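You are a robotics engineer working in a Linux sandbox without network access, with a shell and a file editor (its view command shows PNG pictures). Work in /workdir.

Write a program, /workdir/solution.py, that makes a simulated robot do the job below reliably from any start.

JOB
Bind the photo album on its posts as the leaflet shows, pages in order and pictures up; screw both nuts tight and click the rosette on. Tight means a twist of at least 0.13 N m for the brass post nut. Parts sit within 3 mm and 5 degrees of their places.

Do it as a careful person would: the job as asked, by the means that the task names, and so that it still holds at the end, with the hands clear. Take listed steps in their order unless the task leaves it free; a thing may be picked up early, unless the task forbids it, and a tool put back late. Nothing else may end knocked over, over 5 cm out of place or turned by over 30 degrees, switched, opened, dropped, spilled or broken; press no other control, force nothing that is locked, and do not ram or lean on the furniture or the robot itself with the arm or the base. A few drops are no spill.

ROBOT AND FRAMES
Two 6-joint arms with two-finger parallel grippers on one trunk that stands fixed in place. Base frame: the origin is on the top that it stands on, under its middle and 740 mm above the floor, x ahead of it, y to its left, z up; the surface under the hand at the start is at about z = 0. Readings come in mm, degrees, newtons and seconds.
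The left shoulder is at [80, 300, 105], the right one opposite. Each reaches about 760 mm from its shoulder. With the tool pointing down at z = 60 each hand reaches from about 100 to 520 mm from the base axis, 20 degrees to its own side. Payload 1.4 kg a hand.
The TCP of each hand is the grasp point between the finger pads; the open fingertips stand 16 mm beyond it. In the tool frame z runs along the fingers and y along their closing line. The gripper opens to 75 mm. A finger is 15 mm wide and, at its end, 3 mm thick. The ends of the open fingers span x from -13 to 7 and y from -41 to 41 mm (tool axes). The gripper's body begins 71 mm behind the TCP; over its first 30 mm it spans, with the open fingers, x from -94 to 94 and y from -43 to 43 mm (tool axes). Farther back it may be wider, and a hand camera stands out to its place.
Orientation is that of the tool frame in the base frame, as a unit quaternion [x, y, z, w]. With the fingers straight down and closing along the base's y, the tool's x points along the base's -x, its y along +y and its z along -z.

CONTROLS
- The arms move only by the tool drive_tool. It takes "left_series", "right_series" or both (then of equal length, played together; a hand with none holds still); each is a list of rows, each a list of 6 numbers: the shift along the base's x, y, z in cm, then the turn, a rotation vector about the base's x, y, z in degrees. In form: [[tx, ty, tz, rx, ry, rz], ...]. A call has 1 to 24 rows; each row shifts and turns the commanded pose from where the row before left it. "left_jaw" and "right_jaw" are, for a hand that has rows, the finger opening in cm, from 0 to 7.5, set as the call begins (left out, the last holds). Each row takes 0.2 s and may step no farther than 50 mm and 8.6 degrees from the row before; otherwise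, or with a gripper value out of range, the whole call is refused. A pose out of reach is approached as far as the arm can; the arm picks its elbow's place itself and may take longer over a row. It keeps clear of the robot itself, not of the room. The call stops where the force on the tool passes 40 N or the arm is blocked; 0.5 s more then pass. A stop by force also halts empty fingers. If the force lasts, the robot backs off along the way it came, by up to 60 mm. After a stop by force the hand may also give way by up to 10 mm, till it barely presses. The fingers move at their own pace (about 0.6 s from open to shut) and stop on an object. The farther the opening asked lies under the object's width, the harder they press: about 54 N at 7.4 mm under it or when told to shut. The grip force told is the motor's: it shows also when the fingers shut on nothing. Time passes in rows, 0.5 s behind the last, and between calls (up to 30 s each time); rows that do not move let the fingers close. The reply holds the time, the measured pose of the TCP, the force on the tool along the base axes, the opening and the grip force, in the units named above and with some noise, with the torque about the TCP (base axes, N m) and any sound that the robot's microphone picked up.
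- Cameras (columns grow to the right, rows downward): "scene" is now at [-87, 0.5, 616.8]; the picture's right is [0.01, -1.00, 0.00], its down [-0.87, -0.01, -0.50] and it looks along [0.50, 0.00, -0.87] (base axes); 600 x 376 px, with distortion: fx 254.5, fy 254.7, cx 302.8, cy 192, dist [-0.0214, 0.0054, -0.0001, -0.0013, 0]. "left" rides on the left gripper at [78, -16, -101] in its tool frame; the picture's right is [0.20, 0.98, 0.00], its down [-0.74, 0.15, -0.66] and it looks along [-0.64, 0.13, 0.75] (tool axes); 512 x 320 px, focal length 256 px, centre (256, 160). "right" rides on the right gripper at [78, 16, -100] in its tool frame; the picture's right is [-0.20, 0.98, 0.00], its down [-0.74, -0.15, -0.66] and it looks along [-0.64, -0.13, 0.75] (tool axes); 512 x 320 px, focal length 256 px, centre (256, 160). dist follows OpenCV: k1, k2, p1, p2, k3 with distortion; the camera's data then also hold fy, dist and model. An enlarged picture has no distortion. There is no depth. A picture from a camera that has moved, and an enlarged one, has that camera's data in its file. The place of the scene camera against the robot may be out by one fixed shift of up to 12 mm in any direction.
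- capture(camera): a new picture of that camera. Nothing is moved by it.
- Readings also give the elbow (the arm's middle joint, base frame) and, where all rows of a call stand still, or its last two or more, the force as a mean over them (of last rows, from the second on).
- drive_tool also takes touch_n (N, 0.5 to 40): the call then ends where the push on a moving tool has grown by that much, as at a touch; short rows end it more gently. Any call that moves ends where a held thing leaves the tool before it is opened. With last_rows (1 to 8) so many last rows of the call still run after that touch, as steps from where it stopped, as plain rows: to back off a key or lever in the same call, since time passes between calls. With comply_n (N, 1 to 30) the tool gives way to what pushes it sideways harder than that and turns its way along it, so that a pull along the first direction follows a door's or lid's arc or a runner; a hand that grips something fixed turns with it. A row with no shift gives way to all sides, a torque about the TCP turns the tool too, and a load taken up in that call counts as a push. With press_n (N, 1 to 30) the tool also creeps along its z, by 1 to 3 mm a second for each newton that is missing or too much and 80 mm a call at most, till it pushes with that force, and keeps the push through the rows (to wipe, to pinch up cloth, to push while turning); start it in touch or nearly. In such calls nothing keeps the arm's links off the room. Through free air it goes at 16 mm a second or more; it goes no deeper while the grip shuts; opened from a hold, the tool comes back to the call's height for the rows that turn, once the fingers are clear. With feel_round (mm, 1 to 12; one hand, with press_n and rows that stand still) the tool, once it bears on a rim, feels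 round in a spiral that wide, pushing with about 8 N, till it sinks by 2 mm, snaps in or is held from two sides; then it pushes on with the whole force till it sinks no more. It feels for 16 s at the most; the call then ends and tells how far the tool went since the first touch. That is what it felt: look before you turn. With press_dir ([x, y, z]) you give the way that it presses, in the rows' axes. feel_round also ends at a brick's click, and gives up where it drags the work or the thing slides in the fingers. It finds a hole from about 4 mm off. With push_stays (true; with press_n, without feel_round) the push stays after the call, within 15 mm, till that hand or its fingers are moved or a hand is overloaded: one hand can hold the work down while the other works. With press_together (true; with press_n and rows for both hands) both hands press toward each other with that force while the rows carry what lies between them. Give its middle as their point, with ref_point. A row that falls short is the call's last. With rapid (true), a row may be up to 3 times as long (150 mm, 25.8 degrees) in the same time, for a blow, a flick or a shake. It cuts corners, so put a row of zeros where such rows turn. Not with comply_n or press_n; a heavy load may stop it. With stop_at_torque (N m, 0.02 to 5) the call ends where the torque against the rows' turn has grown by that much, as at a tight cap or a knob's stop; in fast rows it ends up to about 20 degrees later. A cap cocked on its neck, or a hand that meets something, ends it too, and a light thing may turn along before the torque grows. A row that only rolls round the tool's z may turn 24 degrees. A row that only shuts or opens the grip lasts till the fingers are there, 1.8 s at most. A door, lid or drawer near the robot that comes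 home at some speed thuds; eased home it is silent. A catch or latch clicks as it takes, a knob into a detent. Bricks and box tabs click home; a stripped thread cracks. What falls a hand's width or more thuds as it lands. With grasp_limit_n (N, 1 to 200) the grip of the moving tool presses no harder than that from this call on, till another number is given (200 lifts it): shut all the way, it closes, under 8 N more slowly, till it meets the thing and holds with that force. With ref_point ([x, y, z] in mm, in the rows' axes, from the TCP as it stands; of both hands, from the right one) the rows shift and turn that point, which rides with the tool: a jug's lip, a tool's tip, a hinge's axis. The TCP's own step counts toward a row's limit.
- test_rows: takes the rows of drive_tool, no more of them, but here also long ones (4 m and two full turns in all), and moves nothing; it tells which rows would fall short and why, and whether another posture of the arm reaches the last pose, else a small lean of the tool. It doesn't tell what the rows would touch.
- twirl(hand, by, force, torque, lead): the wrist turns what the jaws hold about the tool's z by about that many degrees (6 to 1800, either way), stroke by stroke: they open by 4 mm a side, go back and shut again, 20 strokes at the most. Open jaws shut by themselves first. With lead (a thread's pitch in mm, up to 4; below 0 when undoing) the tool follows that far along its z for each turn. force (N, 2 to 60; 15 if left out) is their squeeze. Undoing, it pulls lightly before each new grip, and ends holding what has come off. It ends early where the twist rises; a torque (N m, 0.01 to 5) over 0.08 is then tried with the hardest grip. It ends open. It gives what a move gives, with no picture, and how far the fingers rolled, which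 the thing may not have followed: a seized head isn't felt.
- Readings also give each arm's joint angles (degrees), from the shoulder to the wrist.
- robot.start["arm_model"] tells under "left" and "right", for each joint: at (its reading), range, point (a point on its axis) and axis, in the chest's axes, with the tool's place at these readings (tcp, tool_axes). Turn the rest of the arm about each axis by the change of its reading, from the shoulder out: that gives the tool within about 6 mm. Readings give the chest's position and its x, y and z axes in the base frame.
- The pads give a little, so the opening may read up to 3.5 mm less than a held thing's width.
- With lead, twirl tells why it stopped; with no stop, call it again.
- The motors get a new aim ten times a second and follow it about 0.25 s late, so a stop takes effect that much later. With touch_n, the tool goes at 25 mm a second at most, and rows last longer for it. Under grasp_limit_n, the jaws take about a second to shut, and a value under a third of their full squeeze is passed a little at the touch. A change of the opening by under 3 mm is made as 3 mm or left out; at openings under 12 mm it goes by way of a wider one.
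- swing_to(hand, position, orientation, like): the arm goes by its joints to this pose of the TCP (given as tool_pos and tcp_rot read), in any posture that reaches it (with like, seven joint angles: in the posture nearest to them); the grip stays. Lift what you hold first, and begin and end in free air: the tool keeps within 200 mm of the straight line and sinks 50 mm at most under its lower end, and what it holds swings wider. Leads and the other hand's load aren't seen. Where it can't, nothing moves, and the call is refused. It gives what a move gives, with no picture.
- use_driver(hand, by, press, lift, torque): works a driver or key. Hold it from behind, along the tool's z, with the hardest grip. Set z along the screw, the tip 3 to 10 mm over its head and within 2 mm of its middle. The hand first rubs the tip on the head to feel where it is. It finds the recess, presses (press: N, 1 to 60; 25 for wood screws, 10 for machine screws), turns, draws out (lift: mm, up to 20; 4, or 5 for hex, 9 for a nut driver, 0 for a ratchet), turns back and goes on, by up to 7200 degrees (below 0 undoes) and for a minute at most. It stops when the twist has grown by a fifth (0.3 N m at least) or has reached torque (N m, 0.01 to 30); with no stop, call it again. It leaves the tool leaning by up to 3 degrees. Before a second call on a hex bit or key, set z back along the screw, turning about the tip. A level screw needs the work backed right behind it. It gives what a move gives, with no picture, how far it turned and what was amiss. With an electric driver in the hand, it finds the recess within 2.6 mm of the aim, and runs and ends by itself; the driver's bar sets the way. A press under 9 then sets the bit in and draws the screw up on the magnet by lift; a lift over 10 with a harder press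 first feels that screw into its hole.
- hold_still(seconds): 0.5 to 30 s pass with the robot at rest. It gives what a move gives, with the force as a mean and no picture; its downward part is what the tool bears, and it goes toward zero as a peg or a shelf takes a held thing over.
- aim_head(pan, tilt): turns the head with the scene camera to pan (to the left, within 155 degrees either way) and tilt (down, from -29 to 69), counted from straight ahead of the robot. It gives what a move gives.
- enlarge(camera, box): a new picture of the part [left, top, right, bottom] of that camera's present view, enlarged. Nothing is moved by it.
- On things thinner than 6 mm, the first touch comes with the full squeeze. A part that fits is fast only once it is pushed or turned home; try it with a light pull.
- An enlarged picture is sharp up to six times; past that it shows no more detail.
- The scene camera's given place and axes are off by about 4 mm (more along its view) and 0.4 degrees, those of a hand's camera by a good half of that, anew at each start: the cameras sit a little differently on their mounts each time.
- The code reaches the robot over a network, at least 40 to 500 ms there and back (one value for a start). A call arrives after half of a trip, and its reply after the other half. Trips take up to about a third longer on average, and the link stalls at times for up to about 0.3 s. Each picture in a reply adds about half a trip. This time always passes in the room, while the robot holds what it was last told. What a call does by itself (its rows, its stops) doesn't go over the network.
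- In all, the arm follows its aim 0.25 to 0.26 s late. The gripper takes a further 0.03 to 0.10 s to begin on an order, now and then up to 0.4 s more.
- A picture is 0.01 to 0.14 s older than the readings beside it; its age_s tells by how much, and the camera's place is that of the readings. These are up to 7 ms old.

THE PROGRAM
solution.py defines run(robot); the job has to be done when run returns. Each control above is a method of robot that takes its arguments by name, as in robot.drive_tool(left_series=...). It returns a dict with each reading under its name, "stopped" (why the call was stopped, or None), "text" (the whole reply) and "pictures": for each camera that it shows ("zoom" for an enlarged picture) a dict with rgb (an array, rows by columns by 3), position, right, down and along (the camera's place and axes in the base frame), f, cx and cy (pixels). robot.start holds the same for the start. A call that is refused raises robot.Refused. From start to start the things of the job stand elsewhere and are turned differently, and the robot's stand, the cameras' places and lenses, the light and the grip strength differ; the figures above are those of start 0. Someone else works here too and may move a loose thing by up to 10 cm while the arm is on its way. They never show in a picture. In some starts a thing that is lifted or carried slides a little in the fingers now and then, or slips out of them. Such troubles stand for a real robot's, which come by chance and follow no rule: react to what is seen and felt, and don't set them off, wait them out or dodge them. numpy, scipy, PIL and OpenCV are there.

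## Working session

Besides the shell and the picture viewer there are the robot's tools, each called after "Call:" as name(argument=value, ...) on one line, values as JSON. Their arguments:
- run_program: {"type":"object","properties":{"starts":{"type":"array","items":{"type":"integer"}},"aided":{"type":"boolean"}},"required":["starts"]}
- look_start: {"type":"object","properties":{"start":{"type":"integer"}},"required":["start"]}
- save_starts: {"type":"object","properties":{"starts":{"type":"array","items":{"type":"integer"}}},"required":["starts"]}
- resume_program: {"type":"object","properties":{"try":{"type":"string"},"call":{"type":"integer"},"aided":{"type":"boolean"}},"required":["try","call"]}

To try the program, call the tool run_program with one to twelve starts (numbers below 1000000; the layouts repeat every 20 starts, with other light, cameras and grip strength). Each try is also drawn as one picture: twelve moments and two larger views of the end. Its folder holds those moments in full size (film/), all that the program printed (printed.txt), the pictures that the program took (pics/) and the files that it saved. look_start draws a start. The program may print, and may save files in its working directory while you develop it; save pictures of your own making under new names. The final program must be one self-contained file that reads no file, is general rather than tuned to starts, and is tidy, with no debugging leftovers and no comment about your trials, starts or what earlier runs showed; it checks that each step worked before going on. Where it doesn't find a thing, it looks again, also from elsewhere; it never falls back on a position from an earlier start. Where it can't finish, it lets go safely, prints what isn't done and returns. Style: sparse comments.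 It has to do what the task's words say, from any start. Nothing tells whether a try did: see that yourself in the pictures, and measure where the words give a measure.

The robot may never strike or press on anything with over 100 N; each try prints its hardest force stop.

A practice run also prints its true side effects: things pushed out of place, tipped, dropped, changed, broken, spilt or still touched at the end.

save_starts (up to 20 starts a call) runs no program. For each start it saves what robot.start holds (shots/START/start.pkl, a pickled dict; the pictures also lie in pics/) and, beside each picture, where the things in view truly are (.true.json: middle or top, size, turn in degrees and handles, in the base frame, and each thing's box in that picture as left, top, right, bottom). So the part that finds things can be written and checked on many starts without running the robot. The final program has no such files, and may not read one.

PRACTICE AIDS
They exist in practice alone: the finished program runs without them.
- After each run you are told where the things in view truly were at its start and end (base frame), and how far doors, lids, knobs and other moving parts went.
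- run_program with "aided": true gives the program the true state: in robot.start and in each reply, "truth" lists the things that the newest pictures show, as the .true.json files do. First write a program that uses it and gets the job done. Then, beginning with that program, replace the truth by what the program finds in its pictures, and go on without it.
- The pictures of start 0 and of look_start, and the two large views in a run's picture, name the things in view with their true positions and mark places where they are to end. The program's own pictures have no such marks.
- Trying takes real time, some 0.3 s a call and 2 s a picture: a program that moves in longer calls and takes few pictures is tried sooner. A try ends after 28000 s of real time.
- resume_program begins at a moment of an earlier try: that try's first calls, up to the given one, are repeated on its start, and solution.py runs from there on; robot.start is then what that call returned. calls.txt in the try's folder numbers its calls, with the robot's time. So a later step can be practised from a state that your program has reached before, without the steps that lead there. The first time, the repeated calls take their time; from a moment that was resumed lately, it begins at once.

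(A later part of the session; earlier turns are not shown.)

View /tmp/m.png

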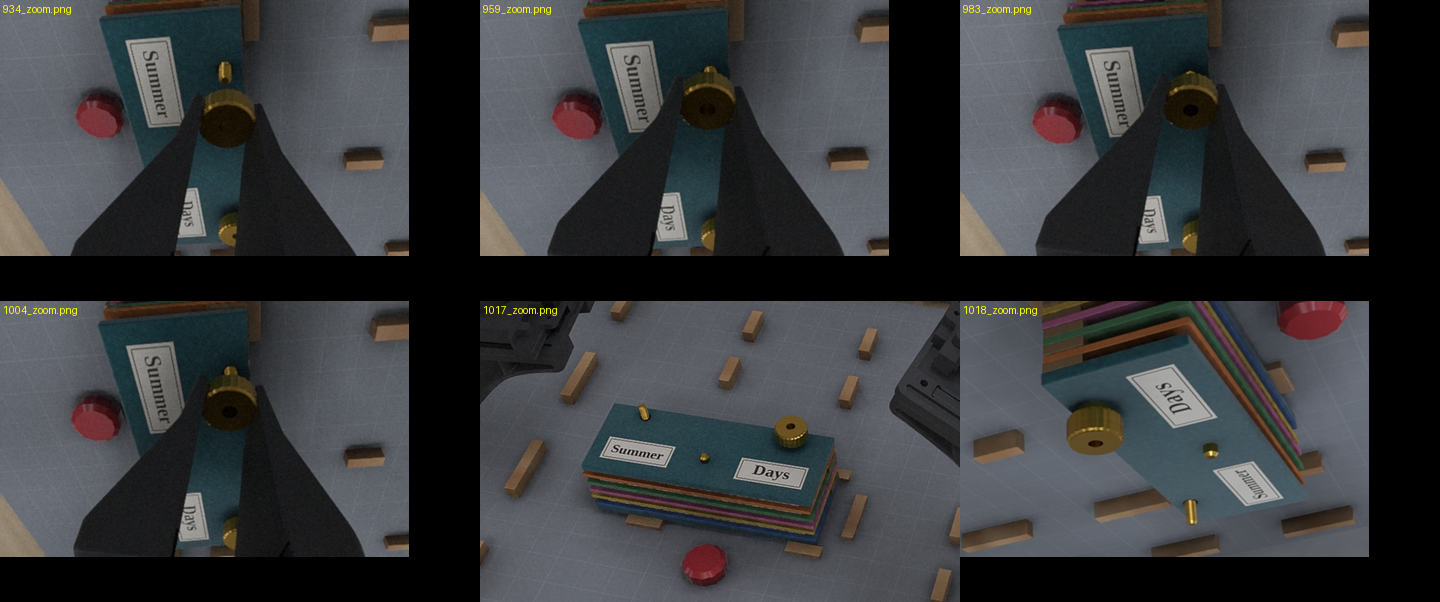

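Call:
run_program(starts=[210,180,203])

```text
start 210: the program ran to its end; ended at 1432 s after 1119 calls; force stops 0; side effects: none; picture: runs/063_start210/film.png
truly, at the start (base frame, mm): blue album page middle [341.0, 482.0, 23.0], turned -90.0 degrees; brown spacer strip middle [255.0, 92.0, 21.0], turned -90.0 degrees; yellow album page middle [515.0, 92.0, 23.0], turned -90.0 degrees; brown spacer strip middle [305.0, 92.0, 21.0], turned -90.0 degrees; pink album page middle [515.0, 482.0, 23.0], turned -90.0 degrees; brown spacer strip middle [355.0, 92.0, 21.0], turned -90.0 degrees; green album page middle [254.0, 482.0, 23.0], turned -90.0 degrees; brown spacer strip middle [455.0, 287.0, 21.0], turned -90.0 degrees; orange album page middle [428.0, 92.0, 23.0], turned -90.0 degrees; brown spacer strip middle [505.0, 287.0, 21.0], turned -90.0 degrees; teal front cover middle [428.0, 482.0, 24.0], turned -90.0 degrees; brass post nut middle [74.0, 446.0, 7.0], turned -21.0 degrees; brass post nut middle [298.0, 345.0, 16.0], turned -178.0 degrees; red rosette stud middle [291.0, 289.0, 15.0], turned 30.0 degrees; iron chase middle [350.0, -317.0, 17.0], turned -90.0 degrees; green project board middle [380.0, -317.0, 9.0], turned -90.0 degrees
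truly, at the end (base frame, mm): blue album page middle [350.0, 287.0, 17.0], turned -90.0 degrees; yellow album page middle [350.0, 288.0, 24.0], turned -90.0 degrees; pink album page middle [350.0, 288.0, 31.0], turned -90.0 degrees; green album page middle [350.0, 288.0, 38.0], turned -90.0 degrees; brown spacer strip middle [370.0, 289.0, 40.0], turned -90.0 degrees; orange album page middle [350.0, 288.0, 45.0], turned -90.0 degrees; brown spacer strip middle [370.0, 288.0, 47.0], turned -90.0 degrees; teal front cover middle [350.0, 288.0, 54.0], turned -90.0 degrees; brass post nut middle [370.0, 338.0, 61.0], turned 89.0 degrees; brass post nut middle [370.0, 238.0, 61.0], turned 25.0 degrees; red rosette stud middle [342.0, 288.0, 60.0], turned -78.0 degrees; iron chase middle [350.0, -317.0, 17.0], turned -90.0 degrees; teal back cover middle [350.0, 288.0, 37.0], turned -90.0 degrees; green project board middle [380.0, -317.0, 9.0], turned -90.0 degrees; grey project board middle [380.0, 287.0, 10.0], turned -90.0 degrees; wooden spacing bar middle [485.0, -317.0, 23.0], turned -90.0 degrees
 10.8]
[1112 1418s 2909r]    slid [-0.54 -1.84 -0.01]
[1112 1418s 2909r] depth [-0.14 -0.02 -5.7 ] (48, 0.62) [48, 48, 48, 48] []
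The album is bound.
 real 2916s

start 180: the program ran to its end; ended at 1256 s after 991 calls; force stops 0; side effects: none; picture: runs/063_start180/film.png
truly, at the start (base frame, mm): blue album page middle [341.0, 282.0, 23.0], turned -90.0 degrees; brown spacer strip middle [255.0, -108.0, 21.0], turned -90.0 degrees; yellow album page middle [515.0, -108.0, 23.0], turned -90.0 degrees; brown spacer strip middle [305.0, -108.0, 21.0], turned -90.0 degrees; pink album page middle [515.0, 282.0, 23.0], turned -90.0 degrees; brown spacer strip middle [355.0, -108.0, 21.0], turned -90.0 degrees; green album page middle [254.0, 282.0, 23.0], turned -90.0 degrees; brown spacer strip middle [455.0, 87.0, 21.0], turned -90.0 degrees; orange album page middle [428.0, -108.0, 23.0], turned -90.0 degrees; brown spacer strip middle [505.0, 87.0, 21.0], turned -90.0 degrees; teal front cover middle [428.0, 282.0, 24.0], turned -90.0 degrees; brass post nut middle [187.0, 244.0, 10.0], turned -90.0 degrees; brass post nut middle [143.0, 143.0, 7.0], turned 139.0 degrees; red rosette stud middle [239.0, 66.0, 15.0], turned -153.0 degrees; letter e block middle [418.0, -282.0, 21.0], turned -93.0 degrees; heart block middle [344.0, -282.0, 21.0], turned -89.0 degrees
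truly, at the end (base frame, mm): blue album page middle [351.0, 88.0, 17.0], turned -90.0 degrees; yellow album page middle [351.0, 88.0, 24.0], turned -91.0 degrees; brown spacer strip middle [370.0, 87.0, 26.0], turned -91.0 degrees; pink album page middle [350.0, 89.0, 31.0], turned -91.0 degrees; green album page middle [350.0, 89.0, 38.0], turned -91.0 degrees; brown spacer strip middle [370.0, 88.0, 40.0], turned -90.0 degrees; orange album page middle [350.0, 88.0, 45.0], turned -90.0 degrees; brown spacer strip middle [370.0, 88.0, 47.0], turned -91.0 degrees; teal front cover middle [351.0, 89.0, 54.0], turned -91.0 degrees; brass post nut middle [371.0, 138.0, 61.0], turned 179.0 degrees; brass post nut middle [370.0, 38.0, 61.0], turned 23.0 degrees; red rosette stud middle [343.0, 89.0, 60.0], turned 73.0 degrees; letter o block middle [270.0, -357.0, 21.0], turned -96.0 degrees; red ribbon spool middle [254.0, 439.0, 32.0], turned 0.0 degrees; letter t block middle [344.0, -357.0, 21.0], turned -87.0 degrees; letter k block middle [270.0, -282.0, 21.0], turned -85.0 degrees
.7 17.4]
[984 1241s 2167r]    slid [-0.78 -0.47  0.  ]
[984 1241s 2167r] depth [-0.26  0.05 -5.69] (50, 0.66) [50, 50, 50, 50] []
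The album is bound.
 real 2175s

start 203: the program ran to its end; ended at 1212 s after 998 calls; force stops 0; side effects: none; picture: runs/063_start203/film.png
truly, at the start (base frame, mm): blue album page middle [341.0, 282.0, 23.0], turned -90.0 degrees; brown spacer strip middle [255.0, -108.0, 21.0], turned -90.0 degrees; yellow album page middle [515.0, -108.0, 23.0], turned -90.0 degrees; brown spacer strip middle [305.0, -108.0, 21.0], turned -90.0 degrees; pink album page middle [515.0, 282.0, 23.0], turned -90.0 degrees; brown spacer strip middle [355.0, -108.0, 21.0], turned -90.0 degrees; green album page middle [254.0, 282.0, 23.0], turned -90.0 degrees; brown spacer strip middle [455.0, 87.0, 21.0], turned -90.0 degrees; orange album page middle [428.0, -108.0, 23.0], turned -90.0 degrees; brown spacer strip middle [505.0, 87.0, 21.0], turned -90.0 degrees; teal front cover middle [428.0, 282.0, 24.0], turned -90.0 degrees; brass post nut middle [217.0, 35.0, 16.0], turned -146.0 degrees; brass post nut middle [218.0, -8.0, 16.0], turned 121.0 degrees; red rosette stud middle [132.0, 161.0, 6.0], turned 73.0 degrees; letter e block middle [418.0, -282.0, 21.0], turned -93.0 degrees; heart block middle [344.0, -282.0, 21.0], turned -89.0 degrees
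truly, at the end (base frame, mm): blue album page middle [351.0, 87.0, 17.0], turned -90.0 degrees; yellow album page middle [351.0, 88.0, 24.0], turned -90.0 degrees; pink album page middle [350.0, 88.0, 31.0], turned -90.0 degrees; green album page middle [351.0, 88.0, 38.0], turned -90.0 degrees; brown spacer strip middle [370.0, 88.0, 40.0], turned -90.0 degrees; orange album page middle [351.0, 88.0, 45.0], turned -90.0 degrees; brown spacer strip middle [371.0, 88.0, 47.0], turned -90.0 degrees; teal front cover middle [351.0, 88.0, 54.0], turned -90.0 degrees; brass post nut middle [370.0, 138.0, 61.0], turned 6.0 degrees; brass post nut middle [370.0, 38.0, 61.0], turned 126.0 degrees; red rosette stud middle [343.0, 88.0, 60.0], turned 16.0 degrees; letter o block middle [270.0, -357.0, 21.0], turned -96.0 degrees; red ribbon spool middle [254.0, 439.0, 32.0], turned 0.0 degrees; letter t block middle [344.0, -357.0, 21.0], turned -87.0 degrees; letter k block middle [270.0, -282.0, 21.0], turned -85.0 degrees; pink ribbon spool middle [254.0, 495.0, 32.0], turned 0.0 degrees
.3 15.2]
[992 1199s 2208r]    slid [-0.79 -0.77 -0.01]
[992 1199s 2208r] depth [-0.16  0.01 -5.64] (49, 0.64) [49, 49, 49, 49] []
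The album is bound.
 real 2214s
```

```bash
cd /workdir; for r in 210 180; do echo == $r; grep -E "TROUBLE|'in hand'|in hand .* miss|\] posts " runs/063_start$r/log.txt | awk '/miss/{c++} c>0 || /posts/' | tail -n 44 | cut -c1-215 | grep -vE "^$" | sed -e 's/  */ /g' | tail -n 34; done
```

```text
== 210
[38 28s 41r] posts [346.17 288.24 9. ] -0.21
[83 94s 86r] posts [345.99 287.68 9. ] 0.0 [(29, 1.0), (31, 0.97)] top [ 0.09 0.52 0.39 -0.08 0.63 -0.17] [(144, 0.82), (116, 0.75)]
[130 149s 142r] posts [345.57 287.63 9. ] 0.15 [(28, 0.97), (29, 0.94)] top [-0.19 -0.09 4.93 0.07 -0.01 -0.12] [(303, 0.84), (255, 0.79)]
[191 212s 226r] posts [345.08 287.05 9. ] -0.09 [(18, 0.62), (31, 1.0)] top [-0.27 -0.09 8.49 0.05 -0.16 0. ] [(148, 0.81), (92, 0.58)]
[260 287s 345r] posts [345.15 286.73 9. ] -0.09 [(29, 1.0), (28, 0.9)] top [-0.28 0.6 12.32 -0.07 -0.09 -0.14] [(335, 0.93), (277, 0.82)]
[297 323s 418r] posts [345.13 286.99 9. ] -0.08 [(29, 1.0), (29, 0.94)] top [-0.54 -0.43 15.69 0.03 -0.09 -0.08] [(167, 0.91), (127, 0.78)]
[344 374s 505r] posts [345.15 286.85 9. ] -0.04 [(29, 1.0), (29, 0.94)] top [ 0.02 0.89 19.38 -0.01 -0.15 -0.11] [(325, 0.89), (292, 0.83)]
[448 510s 837r] posts [345.07 286.91 9. ] 0.0 [(28, 0.97), (30, 0.94)] top [ 0.3 -0.25 22.63 0.11 -0.42 -0.15] [(168, 0.91), (106, 0.62)]
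[505 577s 978r] posts [345.06 286.78 9. ] -0.13 [(29, 1.0), (32, 0.97)] top [-0.13 0.01 26.52 -0.06 0.02 0.21] [(332, 0.9), (312, 0.84)]
[544 622s 1074r] posts [345.2 286.92 9. ] -0.1 [(29, 1.0), (32, 0.97)] top [-0.53 0.51 29.55 0.05 0.42 0.03] [(168, 0.91), (157, 0.88)]
[587 662s 1154r] posts [345.24 286.82 9. ] -0.12 [(29, 1.0), (33, 0.97)] top [ 0.2 0.11 33.38 -0.05 0.02 -0.04] [(349, 0.94), (337, 0.86)]
[637 727s 1290r] posts [345.15 286.94 9. ] -0.16 [(27, 0.93), (33, 0.97)] top [ 0.36 -0.07 36.6 0.05 -0.08 -0.18] [(165, 0.89), (159, 0.86)]
[749 871s 1823r] posts [345.53 288.29 9. ] 0.14 [(27, 0.93), (33, 0.94)] top [ 0.04 0.15 40.35 -0.16 0.3 -0.48] [(289, 0.88), (343, 0.92)]
[753 874s 1826r] track [-0.15 -0.41 -0.73 -0.53 0.04 0.12] (42, 0.52) (60, 0.62) in hand [ 0.36 0.13 10.66] miss [-4.07 -4.74 11.41] lean 0.5 [-3.7 0.7 -2.1]
[756 876s 1829r] track [-0.01 -0.09 0.09 0.19 0.07 -0. ] (42, 0.52) (50, 0.57) in hand [ 0.25 0.16 10.57] miss [-1.99 -0.87 4.4 ] lean 0.27 [0.2 0.1 0.9]
[759 878s 1831r] track [-0.01 -0.04 -0.02 -0.22 0.02 0.06] (44, 0.55) (47, 0.56) in hand [ 0.24 0.15 10.59] miss [-0.51 0.84 2.18] lean 0.12 [-1.8 0.8 -0.7]
[762 879s 1833r] track [ 0.04 0.03 0.04 0.08 -0.07 0. ] (41, 0.51) (49, 0.58) in hand [ 0.26 0.18 10.55] miss [0.2 0.6 2.26] lean 0.17 [ 0.1 0.3 -1.8]
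[765 881s 1840r] track [ 0.08 0.03 -0.01 0.1 -0.33 0.1 ] (40, 0.51) (48, 0.61) in hand [ 0.27 0.19 10.56] miss [ 1.86 0.09 -0.09] lean 0.61 [ 2.1 -0.5 4.4]
[768 883s 1846r] track [-0.02 -0.02 0.04 0.13 0.05 0.02] (44, 0.55) (48, 0.61) in hand [ 0.23 0.19 10.52] miss [1.27 0.34 0.01] lean 0.53 [ 0.9 -1.4 -0.8]
[771 884s 1848r] track [-0.01 0.03 0.06 -0.31 -0.02 0.01] (42, 0.53) (47, 0.56) in hand [ 0.3 0.16 10.46] miss [0.03 0.85 1.52] lean 0.43 [ 0.4 -0.8 -1.7]
[774 886s 1850r] track [ 0.04 0.1 0.13 0.2 -0.27 0.01] (50, 0.62) (49, 0.62) in hand [ 0.36 0.14 10.32] miss [-0.04 0.85 0.2 ] lean 0.58 [1.4 0.8 1.5]
[777 888s 1858r] track [-0.46 -0.01 0.09 0.5 1.5 0.07] (43, 0.55) (39, 0.5) in hand [ 0.22 -0.04 10.23] miss [-0.17 -0.34 -5.18] lean 0.73 [ 3. -1.1 0.4]
[939 1167s 2448r] posts [345.54 288.28 9. ] 0.13 [(13, 0.93), (15, 0.94)] top [ 0.25 -0.05 40.41 -0.15 0.66 -0.18] [(274, 0.92), (324, 0.96)]
[943 1169s 2451r] track [-0.12 -1.2 -1.42 -0.49 0.45 0.04] (35, 0.44) (49, 0.6) in hand [-3.46 0.42 9.85] miss [-2.57 -3.2 15.45] lean 1.14 [3.2 0.1 0.1]
[946 1172s 2454r] track [-0.1 0.1 0.15 -0.49 -0.02 0.09] (34, 0.42) (34, 0.43) in hand [-3.31 0.27 9.71] miss [-0.06 0.64 3.93] lean 1.44 [-1. -0.1 2.1]
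[949 1174s 2459r] track [ 0.14 0.12 0.18 0.1 -0.28 -0.04] (44, 0.57) (29, 0.43) in hand [-3.19 0.33 9.53] miss [ 0.01 1.06 -2.41] lean 1.04 [0.1 1. 0.7]
[952 1175s 2463r] track [-0.17 -0.22 -0.42 0.51 0. -0.06] (42, 0.55) (41, 0.62) in hand [-3.53 0.25 9.95] miss [ 0.26 0.65 -5.83] lean 0.57 [0.4 0.1 0.6]
[1087 1400s 2871r] posts [345.54 288.28 9. ] 0.13 [(0, 0.0), (0, 0.0)] top [ 1.96 0.45 38.46 -0.11 0.65 -0.27] [(255, 0.97), (298, 1.0)]
[1091 1403s 2874r] track [-0.1 -0.55 -0.96 0.01 -0.01 0. ] (37, 0.88) (23, 0.43) in hand [-1.6 0.21 13.1 ] miss [-4.01 -0.38 16.47] lean 0.53 [4.2 0.2 0.1]
[1094 1405s 2877r] track [ 0.27 0.05 0.08 -0.02 -0.01 0. ] (37, 0.97) (25, 0.56) in hand [-1.48 0.46 13.02] miss [-0.2 -1.03 3.27] lean 0.42 [1.4 0.1 0.5]
[1097 1407s 2879r] track [ 0.03 0.06 0.09 -0.02 -0.01 0. ] (37, 0.97) (24, 0.55) in hand [-1.41 0.47 12.93] miss [-0.23 -0.94 3.25] lean 0.46 [ 1.4 -1. 1. ]
[1100 1408s 2881r] track [-0. 0.03 -0.02 -0.02 -0.02 0. ] (37, 0.97) (25, 0.56) in hand [-1.37 0.46 12.95] miss [-0.17 0.2 1.75] lean 0.18 [ 2.7 -0.5 0.9]
[1103 1410s 2885r] track [-0.04 0.1 -0.05 0.02 -0.02 0. ] (35, 0.95) (26, 0.6) in hand [-1.29 0.39 12.99] miss [ 0.39 0.38 -2.68] lean 0.15 [-0.2 -0.1 1.7]
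[1106 1412s 2889r] track [-0. 0.03 0.04 0.04 -0.02 0.01] (35, 0.95) (24, 0.53) in hand [-1.27 0.38 12.96] miss [ 0.48 0.84 -4.53] lean 0.2 [ 0.9 -0.2 5.7]
== 180
[182 207s 197r] posts [359.13 78.79 8.99] -0.67 [(29, 1.0), (32, 1.0)] top [-0.68 0.18 8.58 -0.03 0.37 0. ] [(117, 0.48), (90, 0.52)]
[224 247s 244r] posts [359.44 79.17 8.99] -0.65 [(29, 1.0), (32, 1.0)] top [-0.7 -0.44 12.64 0.03 -0.15 0.15] [(480, 0.97), (318, 0.85)]
[281 300s 337r] posts [359.31 79.19 8.99] -0.67 [(29, 1.0), (31, 1.0)] top [-0.77 -0.33 15.8 0.12 0.37 0.1 ] [(226, 0.93), (144, 0.89)]
[329 345s 412r] posts [359.25 79.28 8.99] -0.8 [(29, 1.0), (32, 0.97)] top [-0.64 0.51 19.71 0.08 -0.03 0.14] [(484, 0.97), (339, 0.85)]
[386 395s 532r] posts [359.19 79.17 8.99] -0.63 [(29, 1.0), (30, 0.97)] top [-0.59 0.45 22.95 0.23 0.12 -0.14] [(225, 0.91), (152, 0.89)]
[437 452s 651r] posts [359.36 79.25 8.99] -0.5 [(29, 1.0), (31, 0.94)] top [-0.48 0.54 26.77 0.04 -0.02 -0.16] [(485, 0.97), (308, 0.83)]
[479 495s 743r] posts [359.73 79.28 8.99] -0.47 [(29, 1.0), (34, 0.97)] top [-0.61 0.34 29.62 -0.04 0.56 0.15] [(218, 0.88), (113, 0.56)]
[518 536s 814r] posts [359.83 79.24 8.99] -0.47 [(29, 1.0), (33, 0.94)] top [-0.12 0.14 33.73 0.11 -0.1 -0.16] [(488, 0.97), (328, 0.83)]
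[556 574s 892r] posts [358.87 79.13 8.99] -0.44 [(29, 1.0), (32, 0.94)] top [-0.57 0.13 36.71 0.11 -0.36 0.04] [(231, 0.92), (161, 0.87)]
[596 627s 992r] posts [359.03 79.21 8.99] -0.27 [(29, 1.0), (34, 0.97)] top [ 0.5 0.53 40.32 -0.1 0.4 -0.14] [(409, 0.91), (349, 0.93)]
[600 630s 997r] track [-0.46 -0.72 -1.06 0.2 0.09 -0.02] (42, 0.58) (51, 0.53) in hand [-3.13 0.37 11.29] miss [-0.96 -0.58 15.51] lean 0.78 [ 0.9 -1.6 -0.3]
[603 632s 1000r] track [-0.58 -0.68 -1.05 0.03 0.36 -0.02] (31, 0.42) (49, 0.55) in hand [-3.98 0.27 12.35] miss [-1.23 0.04 2.95] lean 0.71 [-0.1 -0.2 0.4]
[606 634s 1003r] track [-0.06 -0.07 -0.12 0.05 0.17 -0.06] (31, 0.42) (52, 0.63) in hand [-4.07 0.29 12.46] miss [-1. 0.13 0.63] lean 0.81 [ 2.2 -1.2 1.2]
[609 636s 1006r] track [-0.04 0.07 0.09 0.02 0.14 0.01] (30, 0.41) (51, 0.61) in hand [-4.02 0.24 12.37] miss [-0.01 0.51 1.1 ] lean 0.56 [ 0.1 0.8 -1.4]
[612 638s 1011r] track [-0. -0.01 -0.11 0.23 -0.06 -0.03] (33, 0.45) (52, 0.65) in hand [-4.06 0.25 12.49] miss [ 0.36 -0.33 -1.73] lean 0.4 [ 2.6 -2.9 0.4]
[615 639s 1020r] track [ 0.07 -0.09 0.04 0.31 -0.07 0.02] (38, 0.52) (48, 0.59) in hand [-4.16 0.37 12.45] miss [ 0.04 -0.7 -5.58] lean 0.31 [ 0.7 -1.2 0. ]
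[772 931s 1618r] posts [360.32 79.12 8.99] -0.57 [(15, 1.0), (16, 1.0)] top [ 0.48 0.99 39.86 0.12 0.78 -0.48] [(385, 0.93), (305, 0.91)]
[776 933s 1621r] track [-0.06 -0.74 -1.02 -0.06 0.02 -0.13] (41, 0.52) (49, 0.61) in hand [-1.57 0.57 9.69] miss [ 0.42 -1.15 15.6 ] lean 0.1 [-3.7 3.5 -1.5]
[779 936s 1623r] track [-0.05 -0.28 -0.21 -0.19 -0.12 -0.04] (38, 0.47) (30, 0.39) in hand [-1.84 0.57 9.89] miss [-2.46 0.89 1.81] lean 0.38 [ 0.3 -1.2 0.9]
[782 938s 1625r] track [ 0.04 -0.16 -0.09 -0.6 0.09 -0.07] (41, 0.51) (28, 0.38) in hand [-1.88 0.64 9.98] miss [-0.53 0.91 1.08] lean 0.57 [ 0.3 -1.4 0.1]
[785 939s 1627r] track [ 0.02 0.1 0.13 -0.03 -0.08 0.02] (40, 0.51) (30, 0.4) in hand [-1.78 0.63 9.85] miss [ 1.38 -0.36 3. ] lean 0.92 [-2.1 1.3 -1.2]
[788 941s 1629r] track [-0.01 -0.09 -0.09 -0.01 -0.02 -0. ] (41, 0.52) (28, 0.38) in hand [-1.87 0.63 9.94] miss [ 0.84 -0. 2.41] lean 0.85 [ 1.1 -0.1 0.3]
[791 943s 1632r] track [ 0.02 -0.02 -0.05 0.18 0.02 0.01] (42, 0.53) (29, 0.43) in hand [-1.92 0.68 9.99] miss [-0.09 1.01 -2.84] lean 0.61 [ 1.6 -1.4 0.7]
[794 945s 1637r] track [-0.31 -0.04 -0.01 0.09 0.18 0.03] (41, 0.53) (40, 0.66) in hand [-2.04 0.42 10. ] miss [ 0.27 0.92 -6.52] lean 0.15 [ 4.6 -1.5 0. ]
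[895 1132s 2018r] TROUBLE ^^^^^^^^^^^^^^^^^^^^^^^^^^^^^^^^^^^
[950 1214s 2104r] posts [360.32 79.12 8.99] -0.57 [(0, 0.0), (0, 0.0)] top [ 1.78 1.05 38.24 0.05 0.72 -0.52] [(359, 0.95), (281, 0.95)]
[954 1218s 2106r] track [-0.19 0.51 0.66 -0.02 -0.02 0. ] (40, 0.91) (23, 0.44) in hand [-0.93 0.24 12.53] miss [ 0.86 3.2 20.28] lean 1.28 [-1. 0.1 0.6]
[957 1220s 2109r] track [ 0.31 0.03 -0.05 -0. -0.01 -0. ] (37, 0.93) (24, 0.52) in hand [-0.83 0.53 12.58] miss [-0.45 1.89 3.67] lean 1.1 [0.2 0.2 0.2]
[960 1222s 2110r] track [ 0.03 -0.06 -0.01 0. -0.01 -0.01] (37, 0.93) (25, 0.54) in hand [-0.87 0.57 12.59] miss [-0.56 -1.3 1.6 ] lean 1.25 [0.4 0.9 1.1]
[963 1223s 2112r] track [ 0.01 0.02 0.03 -0.01 -0.03 -0.01] (37, 0.93) (25, 0.56) in hand [-0.85 0.58 12.56] miss [-0.59 -1.29 1.55] lean 1.24 [ 1.2 -0.6 0.5]
[966 1225s 2114r] track [ 0.03 -0.01 0. -0. -0.02 -0. ] (37, 0.93) (25, 0.56) in hand [-0.85 0.61 12.56] miss [-0.58 -1.25 1.52] lean 1.21 [ 1.2 -1.3 1.2]
[969 1227s 2116r] track [ 0.06 0. -0.05 -0.01 -0.02 -0.01] (36, 0.9) (24, 0.52) in hand [-0.84 0.67 12.61] miss [ 0.47 -0.45 2.9 ] lean 1.09 [-1.3 1.1 -1.4]
[972 1229s 2120r] track [ 0.06 0.1 -0.02 0.01 -0.01 0. ] (35, 0.88) (26, 0.57) in hand [-0.73 0.7 12.63] miss [-0.23 0.39 -1.6 ] lean 1.01 [0.2 0.2 0.6]
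[975 1230s 2127r] track [-0.08 0.02 -0.01 0.03 -0.02 -0. ] (36, 0.95) (25, 0.57) in hand [-0.73 0.61 12.64] miss [ 0.22 0.87 -4.46] lean 1.44 [ 3.3 -2.3 4.9]
```

```bash
cd /workdir; cat src/2_vision.py | sed -n 1,300p
```

```text
# Colours as (log red/green, log blue/green), relative to the grey mat.
HUES = dict(blue=(-0.36, 0.37), yellow=(0.19, -0.78), pink=(0.6, 0.25), green=(-0.48, -0.43), orange=(0.54, -0.6),
            cover=(-0.5, 0.03), back=(-0.5, 0.03), spacer=(0.27, -0.39), posts=(0.26, -0.8), nut=(0.28, -0.95),
            rosette=(1.05, 0.05))
RADIUS = dict(nut=10.4, rosette=13.8)
PAGES = ('blue', 'yellow', 'pink', 'green', 'orange')
PHOTO = ((-25, 9), (-67, 67))
LABELS = [((-19.3, -1), (22, 67)), ((-19.3, -1), (-67, -22))]


def half_width(kind):
    return 8.0 if kind == 'spacer' else 28.0


def thickness(kind):
    return dict(spacer=4.0, cover=5.0, back=5.0, nut=14.0, rosette=12.0).get(kind, 3.0)


def holes(kind):
    return POSTS - [20.0 * (kind == 'spacer'), 0]


def shapes(kind):
    """Convex pieces whose outlines show in a picture: the 'body', an 'inlay' of other colour, or a 'hole'."""
    if kind == 'posts':
        tip = [(2.4, POST_TOP - 10), (2.4, POST_TOP - 1.5), (1.4, POST_TOP)]
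        return [('tip', lathe(tip, at, 16)) for at in POSTS]
    if kind == 'nut':
        head, collar = lathe([(10.25, 5), (10.25, 13.2), (9.5, 14)]), lathe([(6, 0), (6, 5)])
        return [('body', head), ('body', collar), ('hole', lathe([(2.7, 14)], n=16))]
    if kind == 'rosette':
        return [('body', lathe([(14.1, 2), (14.1, 9), (11, 12)], n=12))]
    w, t = half_width(kind), thickness(kind)
    out = [('body', block((-w, w), (-75, 75), (0, t)))]
    if kind != 'back':
        out += [('hole', lathe([(3.1, t)], at, 24)) for at in holes(kind)]
    if kind in PAGES:
        out.append(('inlay', block(*PHOTO, (t, t + 4))))
    if kind == 'cover':
        out += [('inlay', block(*label, (t + 0.3,))) for label in LABELS]
    return out


def chroma(rgb):
    log = np.log(np.maximum(rgb, 0) + 6)
    return np.stack([log[..., 0] - log[..., 1], log[..., 2] - log[..., 1]], -1)


def likeness(colours, kind, pale=1.0):
    """0 to 1: how well chroma values fit a kind's hue, with more room in saturation than in tint."""
    hue, richest = np.array(HUES[kind]), 1.75 if kind == 'spacer' else 2.1
    size = np.linalg.norm(hue)
    along = colours @ hue / size ** 2
    across = colours @ np.array([-hue[1], hue[0]]) / size / (0.05 + 0.2 * size)
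    saturation = np.clip((along / pale - 0.35) / 0.35, 0, 1) * np.clip((richest - along) / 0.5, 0, 1)
    return saturation * np.exp(-0.5 * across ** 2)


class Thing:
    def __init__(self, kind, T):
        self.kind, self.T = kind, T
        self.shapes = shapes(kind) if kind in HUES else []
        self.views, self.astray = [], False

    @property
    def p(self):
        return self.T[:3, 3]

    def points(self):
        return carry(self.T, np.vstack([points for _, points in self.shapes]))


class View:
    """A picture. Its camera is a Thing that several views may share."""

    def __init__(self, picture, camera, cast):
        self.rgb = picture['rgb'].astype(np.float32)
        self.f, self.centre = picture['f'], np.array([picture['cx'], picture['cy']], float)
        self.camera, self.cast = camera, cast
        self.size = np.array(self.rgb.shape[1::-1])
        self.clear = np.ones(self.rgb.shape[:2], np.float32)

    def project(self, points):
        q = (points - self.camera.p) @ self.camera.T[:3, :3]
        return q[..., :2] / np.maximum(q[..., 2:], 1) * self.f + self.centre - 0.5, q[..., 2]

    def sample(self, image, uv):
        grid = uv.reshape(len(uv), -1, 2).astype(np.float32)
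        return cv2.remap(image, grid, None, cv2.INTER_LINEAR).reshape(uv.shape[:-1] + image.shape[2:])

    def sees(self, points):
        uv, depth = self.project(np.atleast_2d(points))
        return (self.sample(self.clear, uv) > 0.99) & (depth > 15)

    def hide(self, points, margin=3):
        uv, depth = self.project(points)
        if depth.max() > 10:
            hull = cv2.convexHull(np.clip(uv, -8000, 8000).round().astype(np.int32))
            cv2.fillConvexPoly(self.clear, hull, 0)
            cv2.polylines(self.clear, [hull], True, 0, 2 * margin)

    def colours(self, rgb):
        return chroma(rgb) - self.cast

    def margin(self, thing):
        """The colours along a flat part's top by its holes, as far as they are in sight."""
        w = half_width(thing.kind)
        X = carry(thing.T, block((w - 12, w - 8, w - 4), np.linspace(-70, 70, 15), (thickness(thing.kind),)))
        return self.colours(self.sample(self.rgb, self.project(X)[0]))[self.sees(X)]

    def sheen(self, thing):
        """How much of its saturation a flat part's top keeps; seen at a slant it pales."""
        colours, hue = self.margin(thing), np.array(HUES[thing.kind])
        return 1.0 if len(colours) < 6 else float(np.clip(np.percentile(colours @ hue, 35) / (hue @ hue), 0.3, 1))

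    def shows(self, thing):
        """Whether a flat part's own colour is seen where it is thought to be."""
        like = likeness(self.margin(thing), thing.kind, self.sheen(thing))
        DBG.log('   shows', thing.kind, len(like), like.sum() / max(1, len(like)))  #dbg
        return like.sum() > 0.45 * max(len(like), 6)

    def backdrop(self, kind, centre):
        """How pale a round part may be taken to be, given what surrounds it; its sides mirror that."""
        uv = self.project(centre + carry(pose(R=self.camera.T[:3, :3]), lathe([(RADIUS[kind] + 8, 0)])))[0]
        hue = np.array(HUES[kind])
        along = self.colours(self.sample(self.rgb, uv)) @ hue / (hue @ hue)
        return 0.42 + 1.8 * np.clip(np.percentile(along, 75), 0, 0.3)

    def plan(self, xs, ys, z):
        """The picture laid flat on a level plane (rows along x, columns along y), and where it is valid."""
        uv, depth = self.project(np.stack([*np.meshgrid(xs, ys, indexing='ij'), np.full((len(xs), len(ys)), z)], -1))
        return self.sample(self.rgb, uv), self.sample(self.clear, uv) * (depth > 15)

    def outline(self, points, step):
        """Points along the outline of a convex piece, their outward normals in the picture, and their segments."""
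        uv, depth = self.project(points)
        if depth.min() < 5 or (uv.max(0) < 0).any() or (uv.min(0) > self.size).any():
            return None
        a = cv2.convexHull(uv.astype(np.float32), returnPoints=False)[:, 0]
        b = np.roll(a, -1)
        length = np.linalg.norm(uv[b] - uv[a], axis=1) + 1e-9
        ends = np.cumsum(length)
        step = np.clip(ends[-1] / 20, 1.0, step)
        s = np.arange(step / 2, ends[-1], max(step, ends[-1] / 600))
        k = np.searchsorted(ends, s)
        t = 1 - (ends[k] - s) / length[k]
        if len(points) <= 8:
            straight = np.minimum(t, 1 - t) * length[k] > 2
            k, t = k[straight], t[straight]
        a, b = a[k], b[k]
        t = t * depth[a] / (t * depth[a] + (1 - t) * depth[b])
        normal = unit(uv[b] - uv[a]) @ np.array([[0, -1], [1, 0]])
        normal *= np.sign(((uv[a] - uv.mean(0)) * normal).sum(1))[:, None]
        return points[a] + (points[b] - points[a]) * t[:, None], normal, a, b


class Edges:
    """Where the outlines of one thing are found in one view."""

    def __init__(self, view, thing, reach):
        self.view, self.thing = view, thing
        rows, self.tried, self.holes = [np.zeros((0, 8))], 0, []
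        self.pales = (0.42, 1.1) if thing.kind in RADIUS else (1.0,) if thing.kind == 'posts' else (view.sheen(thing),)
        for role, local in thing.shapes:
            points = carry(thing.T, local)
            found = view.outline(points, 4.0)
            if found is None or (role in ('hole', 'inlay') and (view.camera.p - thing.p) @ thing.T[:3, 2] < 0):
                continue
            X, normal, a, b = found
            low = np.maximum(local[a, 2], local[b, 2]) < local[:, 2].min() + 0.01
            low &= np.ptp(local[:, 2]) > 0
            keep = view.sees(X) & ~(low & (role == 'tip')) if len(X) else np.zeros(0, bool)
            if keep.sum() < 4:
                continue
            X, normal, low = X[keep], normal[keep] * (1 if role in ('body', 'tip') else -1), low[keep]
            uv, depth = view.project(X)
            span = min(reach, 3.0) if role == 'hole' else reach
            offset, good = self.search(uv, normal, np.clip(span * view.f / np.median(depth), 2, 40), role)
            weight = np.where(low, 0.3, 1.0) * dict(tip=2.0, hole=1.5).get(role, 1.0)
            rows.append(np.c_[carry(inv(thing.T), X), uv + normal * offset[:, None], normal, weight][good])
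            self.tried += len(X)
            if role == 'hole':
                self.holes.append(good.mean())
        rows = np.vstack(rows)
        self.local, self.uv, self.normal, self.weight = rows[:, :3], rows[:, 3:5], rows[:, 5:7], rows[:, 7]

    def search(self, uv, normal, span, role):
        view = self.view
        s = np.arange(-np.ceil(span) - 3, np.ceil(span) + 3.1, 0.5)
        tangent = normal[:, ::-1] * [1, -1]
        grid = (uv[:, None, None] + normal[:, None, None] * s[:, None, None]
                + tangent[:, None, None] * np.array([-1.0, 0, 1])[:, None])
        rgb, clear = view.sample(view.rgb, grid).mean(2), view.sample(view.clear, grid).min(2) > 0.99
        like = np.mean([likeness(view.colours(rgb), self.thing.kind, pale) for pale in self.pales], 0)
        if role == 'hole':
            light = np.log(rgb.sum(2) + 18)
            like = like * np.exp(-0.5 * ((light - np.median(light[:, :4])) / 0.14) ** 2)
        inner, outer = (rgb[:, 1:-11] + rgb[:, 3:-9]) / 2, (rgb[:, 9:-3] + rgb[:, 11:-1]) / 2
        visible = clear[:, 1:-11] & clear[:, 11:-1]
        step = (like[:, 1:-11] + like[:, 3:-9] - like[:, 9:-3] - like[:, 11:-1]) / 2 * visible
        change, s = rgb[:, 5:-7] - rgb[:, 7:-5], s[6:-6]
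        slope = np.maximum((change * unit(inner - outer)).sum(2), 0)
        best = (np.maximum(step, 0) ** 2 * np.sqrt(slope) * np.exp(-0.5 * (s / span) ** 2)).argmax(1)
        each = np.arange(len(uv))
        slope = np.maximum((change * unit(inner - outer)[each, best][:, None]).sum(2), 0) ** 2
        offset = s[best]
        for _ in range(2):
            w = slope * np.exp(-0.5 * (s - offset[:, None]) ** 2 / 1.2 ** 2) + 1e-12
            offset = (w * s).sum(1) / w.sum(1)
        return offset, (step[each, best] > 0.35) & (np.abs(offset - s[best]) < 2)

    def misfit(self):
        """Distances in pixels, their slopes against a shift of the points, the points, and pixels per mm."""
        view = self.view
        X = carry(self.thing.T, self.local)
        uv, depth = view.project(X)
        flat = (uv + 0.5 - view.centre) / view.f
        slope = np.c_[self.normal, -(self.normal * flat).sum(1)] @ view.camera.T[:3, :3].T * (view.f / depth)[:, None]
        return ((uv - self.uv) * self.normal).sum(1), slope, X, view.f / depth

    def hits(self):
        r, _, _, scale = self.misfit()
        return int((np.abs(r) < np.maximum(1.0, 0.6 * scale)).sum())


class Fit:
    """Moves the free things (cameras or parts, each with a prior covariance) till the outlines match the views."""

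    def __init__(self, views, things, free, reaches=(4, 2, 1, 1)):
        self.slot = {thing: slice(6 * i, 6 * i + 6) for i, thing in enumerate(free)}
        first = {thing: thing.T.copy() for thing in free}
        for reach in reaches:
            self.edges = [Edges(view, thing, reach) for view in views for thing in things]
            for _ in range(4):
                H, g = np.zeros((6 * len(free),) * 2), np.zeros(6 * len(free))
                for thing, k in self.slot.items():
                    H[k, k] = np.linalg.inv(free[thing])
                    g[k] = H[k, k] @ between(first[thing], thing.T)
                for edges in self.edges:
                    if len(edges.uv) < 4:
                        continue
                    r, slope, X, scale = edges.misfit()
                    J = np.zeros((len(r), len(g)))
                    for thing, sign in ((edges.thing, 1), (edges.view.camera, -1)):
                        if thing in self.slot:
                            J[:, self.slot[thing]] = sign * np.c_[slope, np.cross(X - thing.p, slope)]
                    soft = np.maximum(0.5, 0.25 * reach * scale)
                    w = edges.weight / (1 + (r / soft) ** 2) / (1 + soft ** 2) * 0.8
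                    H += J.T @ (J * w[:, None])
                    g += J.T @ (w * r)
                d = -np.linalg.solve(H, g) if free else g
                for thing, k in self.slot.items():
                    thing.T = nudge(thing.T, d[k])
        self.cov = np.linalg.inv(H) if free else H
        DBG.fit(self, views, things)  #dbg

    def covariance(self, thing):
        return self.cov[self.slot[thing], self.slot[thing]]

    def count(self, thing=None, view=None):
        """How many outline points were found where they belong, and which share that is of those in sight."""
        chosen = [e for e in self.edges if thing in (None, e.thing) and view in (None, e.view)]
        hits = sum(e.hits() for e in chosen)
        return hits, hits / max(1, sum(e.tried for e in chosen))

    def holds(self, thing=None, view=None, hits=30, share=0.5):
        n, part = self.count(thing, view)
        return n >= hits and part >= share


def stencil(kind, yaw, mm):
    """Weights that add up a flat part's colour where it belongs and take it off around it and on its inlays."""
    k = np.arange(-86, 86.1, mm)
    x, y = np.moveaxis(np.stack(np.meshgrid(k, k, indexing='ij'), -1) @ spin(z=yaw)[:2, :2], -1, 0)
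    w = half_width(kind)
    body = (np.abs(x) < w) & (np.abs(y) < 75)
    rim = (np.abs(x) < w + 9) & (np.abs(y) < 84) & ~((np.abs(x) < w + 3) & (np.abs(y) < 78))
    inlay = np.zeros_like(body)
    for xs, ys in [PHOTO] if kind in PAGES else LABELS if kind == 'cover' else []:
        inlay |= (x > xs[0]) & (x < xs[1]) & (y > ys[0]) & (y < ys[1])
    body &= ~inlay
    return (body / body.sum() - rim / rim.sum() - 0.7 * inlay / max(1, inlay.sum())).astype(np.float32)


def spot_flat(view, kind, xs, ys, z, most, mm=2.0):
    """Rough poses of flat parts of one kind within a region, best first."""
    xs, ys = np.arange(xs[0] - 90, xs[1] + 90, mm), np.arange(ys[0] - 90, ys[1] + 90, mm)
    rgb, clear = view.plan(xs, ys, z + thickness(kind))
    like = (likeness(view.colours(rgb), kind) * clear).astype(np.float32)
    yaws = np.arange(-84, 96, 6) if kind in ('spacer', 'back') else np.arange(-174, 186, 6)
    best, which = np.full(like.shape, -1.0, np.float32), np.zeros(like.shape)
    for yaw in yaws:
        score = cv2.filter2D(like, -1, stencil(kind, yaw, mm), borderType=cv2.BORDER_CONSTANT)
        which[score > best] = yaw
        best = np.maximum(best, score)
    edge = int(88 / mm)
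    best[:edge], best[-edge:], best[:, :edge], best[:, -edge:] = -1, -1, -1, -1
    X, Y = np.meshgrid(xs, ys, indexing='ij')
```

```bash
cd /workdir; sed -n 1,84p src/dev.py; sed -n 1,135p src/4_job.py; ls runs/063_start210 | tr '\n' ' '
```

```text
import os, pickle, time, traceback
np.set_printoptions(suppress=True, precision=2, linewidth=200)


DEG = np.array([1, 1, 1, 57.3, 57.3, 57.3])


class _P(pickle.Pickler):
    def persistent_id(self, o):
        if isinstance(o, Recorder): return 'robot'
        if isinstance(o, type) and globals().get(o.__name__) is o: return o.__name__


def patch(job):
    for a in job.arms:
        if not hasattr(a, 'origin'):
            a.origin = (a.warp(a.zero) @ a.home - a.home)[:3, 3]
    return job


class Dbg:
    draw = None
    n = 0
    t = 0.0
    t0 = time.time()

    def log(self, *a):
        def r(x):
            if isinstance(x, (list, tuple)): return type(x)(r(y) for y in x)
            return round(float(x), 2) if isinstance(x, (float, np.floating)) else x
        print(f'[{self.n} {self.t:.0f}s {time.time() - self.t0:.0f}r]', *[r(x) for x in a])

    def save(self, job):
        if self.draw is None:
            with open(f'state{self.n}.pkl', 'wb') as f: _P(f).dump(job)
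        self.log('SAVED', self.n)

    def load(self, robot):
        if RESUME and os.path.exists(f'{RESUME[0]}/state{RESUME[1]}.pkl'):
            u = pickle.Unpickler(open(f'{RESUME[0]}/state{RESUME[1]}.pkl', 'rb'))
            u.persistent_load = lambda k: robot if k == 'robot' else globals()[k]
            self.n = RESUME[1]
            robot.calls += [None] * self.n
            return patch(u.load())

    def truth(self, robot, word):
        r = robot.calls[-1][2] if robot.calls[-1] else {}
        return [(t['centre'], t['yaw'], t['tilt']) for t in r.get('truth', []) if word in t['name']]

    def reply(self, arm, r):
        extra = {k: v for k, v in r.items() if k not in ('text', 'pictures', 'time_s', 'stopped', 'truth') and not k.startswith(('left_', 'right_', 'chest', 'head')) and 'allow' not in k and 'stops so far' not in k}
        if (r['stopped'] and 'torque grew' not in r['stopped']) or (extra and not r['stopped']):
            self.log('   reply', arm.side, r['stopped'], extra)

    def fit(self, fit, views, things):
        if self.draw is None:
            return
        for v in views:
            sc = 2
            im = np.clip(v.rgb[..., ::-1] * (0.75 + 0.45 * v.clear[..., None]), 0, 255).astype('u1')
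            im = cv2.resize(im, None, fx=sc, fy=sc, interpolation=cv2.INTER_CUBIC)
            for t in things:
                for role, pts in t.shapes:
                    o = v.outline(carry(t.T, pts), 3)
                    if o is not None:
                        for u in v.project(o[0])[0]:
                            if abs(u).max() < 3000: cv2.circle(im, tuple(((u + .5) * sc - .5).round().astype(int)), 0, (0, 255, 255), -1)
            for e in fit.edges:
                if e.view is v and len(e.uv):
                    r = e.misfit()[0]
                    for u, x in zip(e.uv, r):
                        if abs(x) > 1: cv2.circle(im, tuple(((u + .5) * sc - .5).round().astype(int)), 1, (0, 0, 255), -1)
            cv2.imwrite(f'{self.draw}/{getattr(v, "n", 0):04d}.png', im)


DBG = Dbg()
_init = View.__init__
def _i(self, *a):
    _init(self, *a); self.n = DBG.n
View.__init__ = _i




LYING = spread((8, 8, 0.05), (0.02, 0.02, 6))
BOARD, NEST = ((-154, 208), (-282, 282)), ((-37, 37), (-84, 84))


def around(thing, margin):
    points = thing.points()
    return block(*zip(points.min(0) - margin, points.max(0) + margin))


class Job:
    def __init__(self, robot):
        self.robot, self.head = robot, Head(robot)
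        self.arms = [Arm(robot, 'left'), Arm(robot, 'right')]
        self.loose, self.stack, self.rounds, self.fitted = [], [], [], []
        self.back = self.posts = self.board = self.fixtures = None
        self.hold = self.eye = self.placer = self.berth = None
        self.disturbed, self.done = False, 0

    def other(self, arm):
        return self.arms[1 - self.arms.index(arm)]

    def nearer(self, thing):
        return min(self.arms, key=lambda arm: arm.span(thing.p))

    def landmarks(self):
        return self.loose + [self.stack[-1] if self.stack else self.back, self.posts]

    def inside_mat(self, point):
        """How far inside the mat's edge a point lies."""
        x, y, _ = carry(inv(self.board), point)
        return min(x - BOARD[0][0], BOARD[0][1] - x, y - BOARD[1][0], BOARD[1][1] - y)

    def heights(self, *without):
        """A plan of how high things stand on and round the board, in cells of 2 mm, each thing with a margin."""
        things = [t for t in self.loose + self.stack + self.rounds + self.fitted + [self.posts] if t not in without]
        pieces = self.fixtures + [carry(t.T, points) for t in things for _, points in t.shapes]
        stud = lathe([(3, thickness('cover') + STUD_HEIGHT)], STUD)
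        pieces += [carry(t.T, stud) for t in self.stack if t.kind == 'cover']
        plan = np.zeros((500, 700), np.float32)
        for points in sorted(pieces, key=lambda p: p[:, 2].max()):
            hull = cv2.convexHull(self.cells(points)[:, ::-1].copy())
            cv2.fillConvexPoly(plan, hull, points[:, 2].max())
            cv2.polylines(plan, [hull], True, points[:, 2].max(), 2)
        x, y = np.mgrid[-500:500:2, -700:700:2]
        leaflet, neighbours = 1.6 * (x - BOARD[0][1]) + 5, 45.0 * (np.abs(y) > BOARD[1][1] + 30)
        return np.maximum(plan, np.maximum(leaflet, neighbours))

    def cells(self, points):
        return np.clip(carry(inv(self.board), points)[:, :2] / 2 + (250, 350), 0, (499, 699)).round().astype(np.int32)

    def clearance(self, plan, T, hand):
        """By how much the points of a hand stay over the plan; its body is given more room than its fingers."""
        points, room = carry(T, hand), (2 + np.abs(hand[:, 0]) / 20) * (hand[:, 2] < -20)
        return (points[:, 2] - plan[tuple(self.cells(points).T)] - room).min()

    def confirm(self, thing, views, play=spread((8, 8, 8), (0.5, 0.5, 6))):
        """Fits a rough find in an enlarged scene picture and tells whether it is what it seemed."""
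        view = next((v for v in views if v.sees(around(thing, 6)).all()), None)
        if view is None:
            view = self.head.look(around(thing, 12))
            views.append(view)
        fit = Fit([view], [thing], {thing: play}, (6, 3, 1.5, 1))
        DBG.log('confirm', thing.kind, thing.p, heading(thing.T), fit.count(), fit.edges[0].holes)  #dbg
        return fit.holds(share=0.55) and (thing.kind == 'back' or max(fit.edges[0].holes, default=0) > 0.4)

    def lay(self, thing, z):
        """Slides a flat part along the scene camera's line of sight till it lies level at that height."""
        eye = self.head.camera.p
        thing.T = shift(*(eye + (thing.p - eye) * (z - eye[2]) / (thing.p[2] - eye[2]))) @ spin(z=heading(thing.T))

    def survey(self):
        """Finds the album and the flat parts, and corrects the scene camera by their known sizes."""
        for arm in self.arms:
            arm.park(80)
        for pan in (12, 35, -15):
            self.head.aim(pan, 55)
            xs, ys = (150, 560), (-330 + 8 * (pan - 12), 600 + 8 * (pan - 12))
            wide = self.head.look(block(xs, ys, (MAT,)))
            self.head.cast[:] = colour_cast(wide, xs, ys)
            views, self.loose = [], []
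            self.back = next((t for t in spot_flat(wide, 'back', xs, ys, MAT, 4) if self.has_posts(t, views)), None)
            if self.back is None:
                continue
            xs, ys = self.back.p[0] + np.array([-220, 200]), self.back.p[1] + np.array([-300, 300])
            wide = self.head.look(block(xs, ys, (MAT,)))
            for kind in sorted(set(LEAFLET)):
                for thing in spot_flat(wide, kind, xs, ys, RAILS, LEAFLET.count(kind) + 3):
                    wanted = sum(t.kind == kind for t in self.loose) < LEAFLET.count(kind)
                    if wanted and np.linalg.norm(thing.p - self.back.p) > 40 and self.confirm(thing, views):
                        self.loose.append(thing)
            if len(self.loose) >= 6:
                break
        else:
            raise Trouble('the album and its parts were not found')
        things = self.loose + [self.back]
        for thing in things:
            self.lay(thing, MAT if thing is self.back else RAILS)
        was = self.head.camera.T  #dbg
        free = {self.head.camera: spread((0.1, 0.1, 10), (0.5, 0.5, 0.01)), **{t: LYING for t in things}}
        Fit(views, things, free, (3, 2, 1, 1))
        self.posts = Thing('posts', self.back.T.copy())
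        self.board = shift(z=-self.back.p[2]) @ level(self.back.T)
        self.fixtures = [carry(self.board, block(*BOARD, (MAT,))), carry(self.board, block(*NEST, (RAILS,)))]
        if len(self.loose) < len(LEAFLET):
            self.review()
        for thing in (t for t in self.loose if not t.astray):
            w = max(15, half_width(thing.kind) - 3)
            self.fixtures += [carry(thing.T, block((-w, w), (y - 4, y + 4), (0,))) for y in (-44, 44)]
        DBG.log('head', between(was, self.head.camera.T) * [1, 1, 1, 57.3, 57.3, 57.3], 'cast', self.head.cast)  #dbg
        for t in things + [self.posts]: DBG.log(t.kind, t.p, heading(t.T))  #dbg

    def review(self):
        """Checks that the loose flat parts still lie where they did, and looks for those that are missing."""
        wanted = LEAFLET[len(self.stack):]
        xs, ys = self.back.p[0] + np.array([-260, 210]), self.back.p[1] + np.array([-340, 340])
        for degrees in (80, 20):
            for arm in self.arms:
                arm.park(degrees)
            views, play = [], spread((1, 1, 0.05), (0.02, 0.02, 1))
            self.loose = [t for t in self.loose if not t.astray and self.confirm(t, views, play)]
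            wide = self.head.look(block(xs, ys, (MAT,)))
            for kind in sorted(set(wanted)):
                for thing in (t for z in (RAILS, MAT + 40) for t in spot_flat(wide, kind, xs, ys, z, 8)):
                    same = [t for t in self.loose if t.kind == kind]
                    if len(same) >= wanted.count(kind):
                        break
                    if self.confirm(thing, views, spread((10, 10, 15), (8, 8, 6))):
                        alike = same + [t for t in self.stack + [self.back] if HUES[t.kind] == HUES[kind]]
                        if all(np.linalg.norm((thing.p - t.p)[:2]) > 8 for t in alike):
                            thing.astray = lean(thing.T) > 3 or abs(thing.p[2] - RAILS) > 4
                            if not thing.astray:
                                self.lay(thing, RAILS)
                            self.loose.append(thing)
calls.txt film film.png log.txt pics printed.txt rec.pkl solution.py state0.pkl state1043.pkl state1080.pkl state111.pkl state172.pkl state242.pkl state284.pkl state324.pkl state38.pkl state429.pkl state435.pkl state44.pkl state485.pkl state526.pkl state54.pkl state574.pkl state608.pkl state613.pkl state65.pkl state703.pkl state742.pkl state862.pkl state932.pkl 
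```

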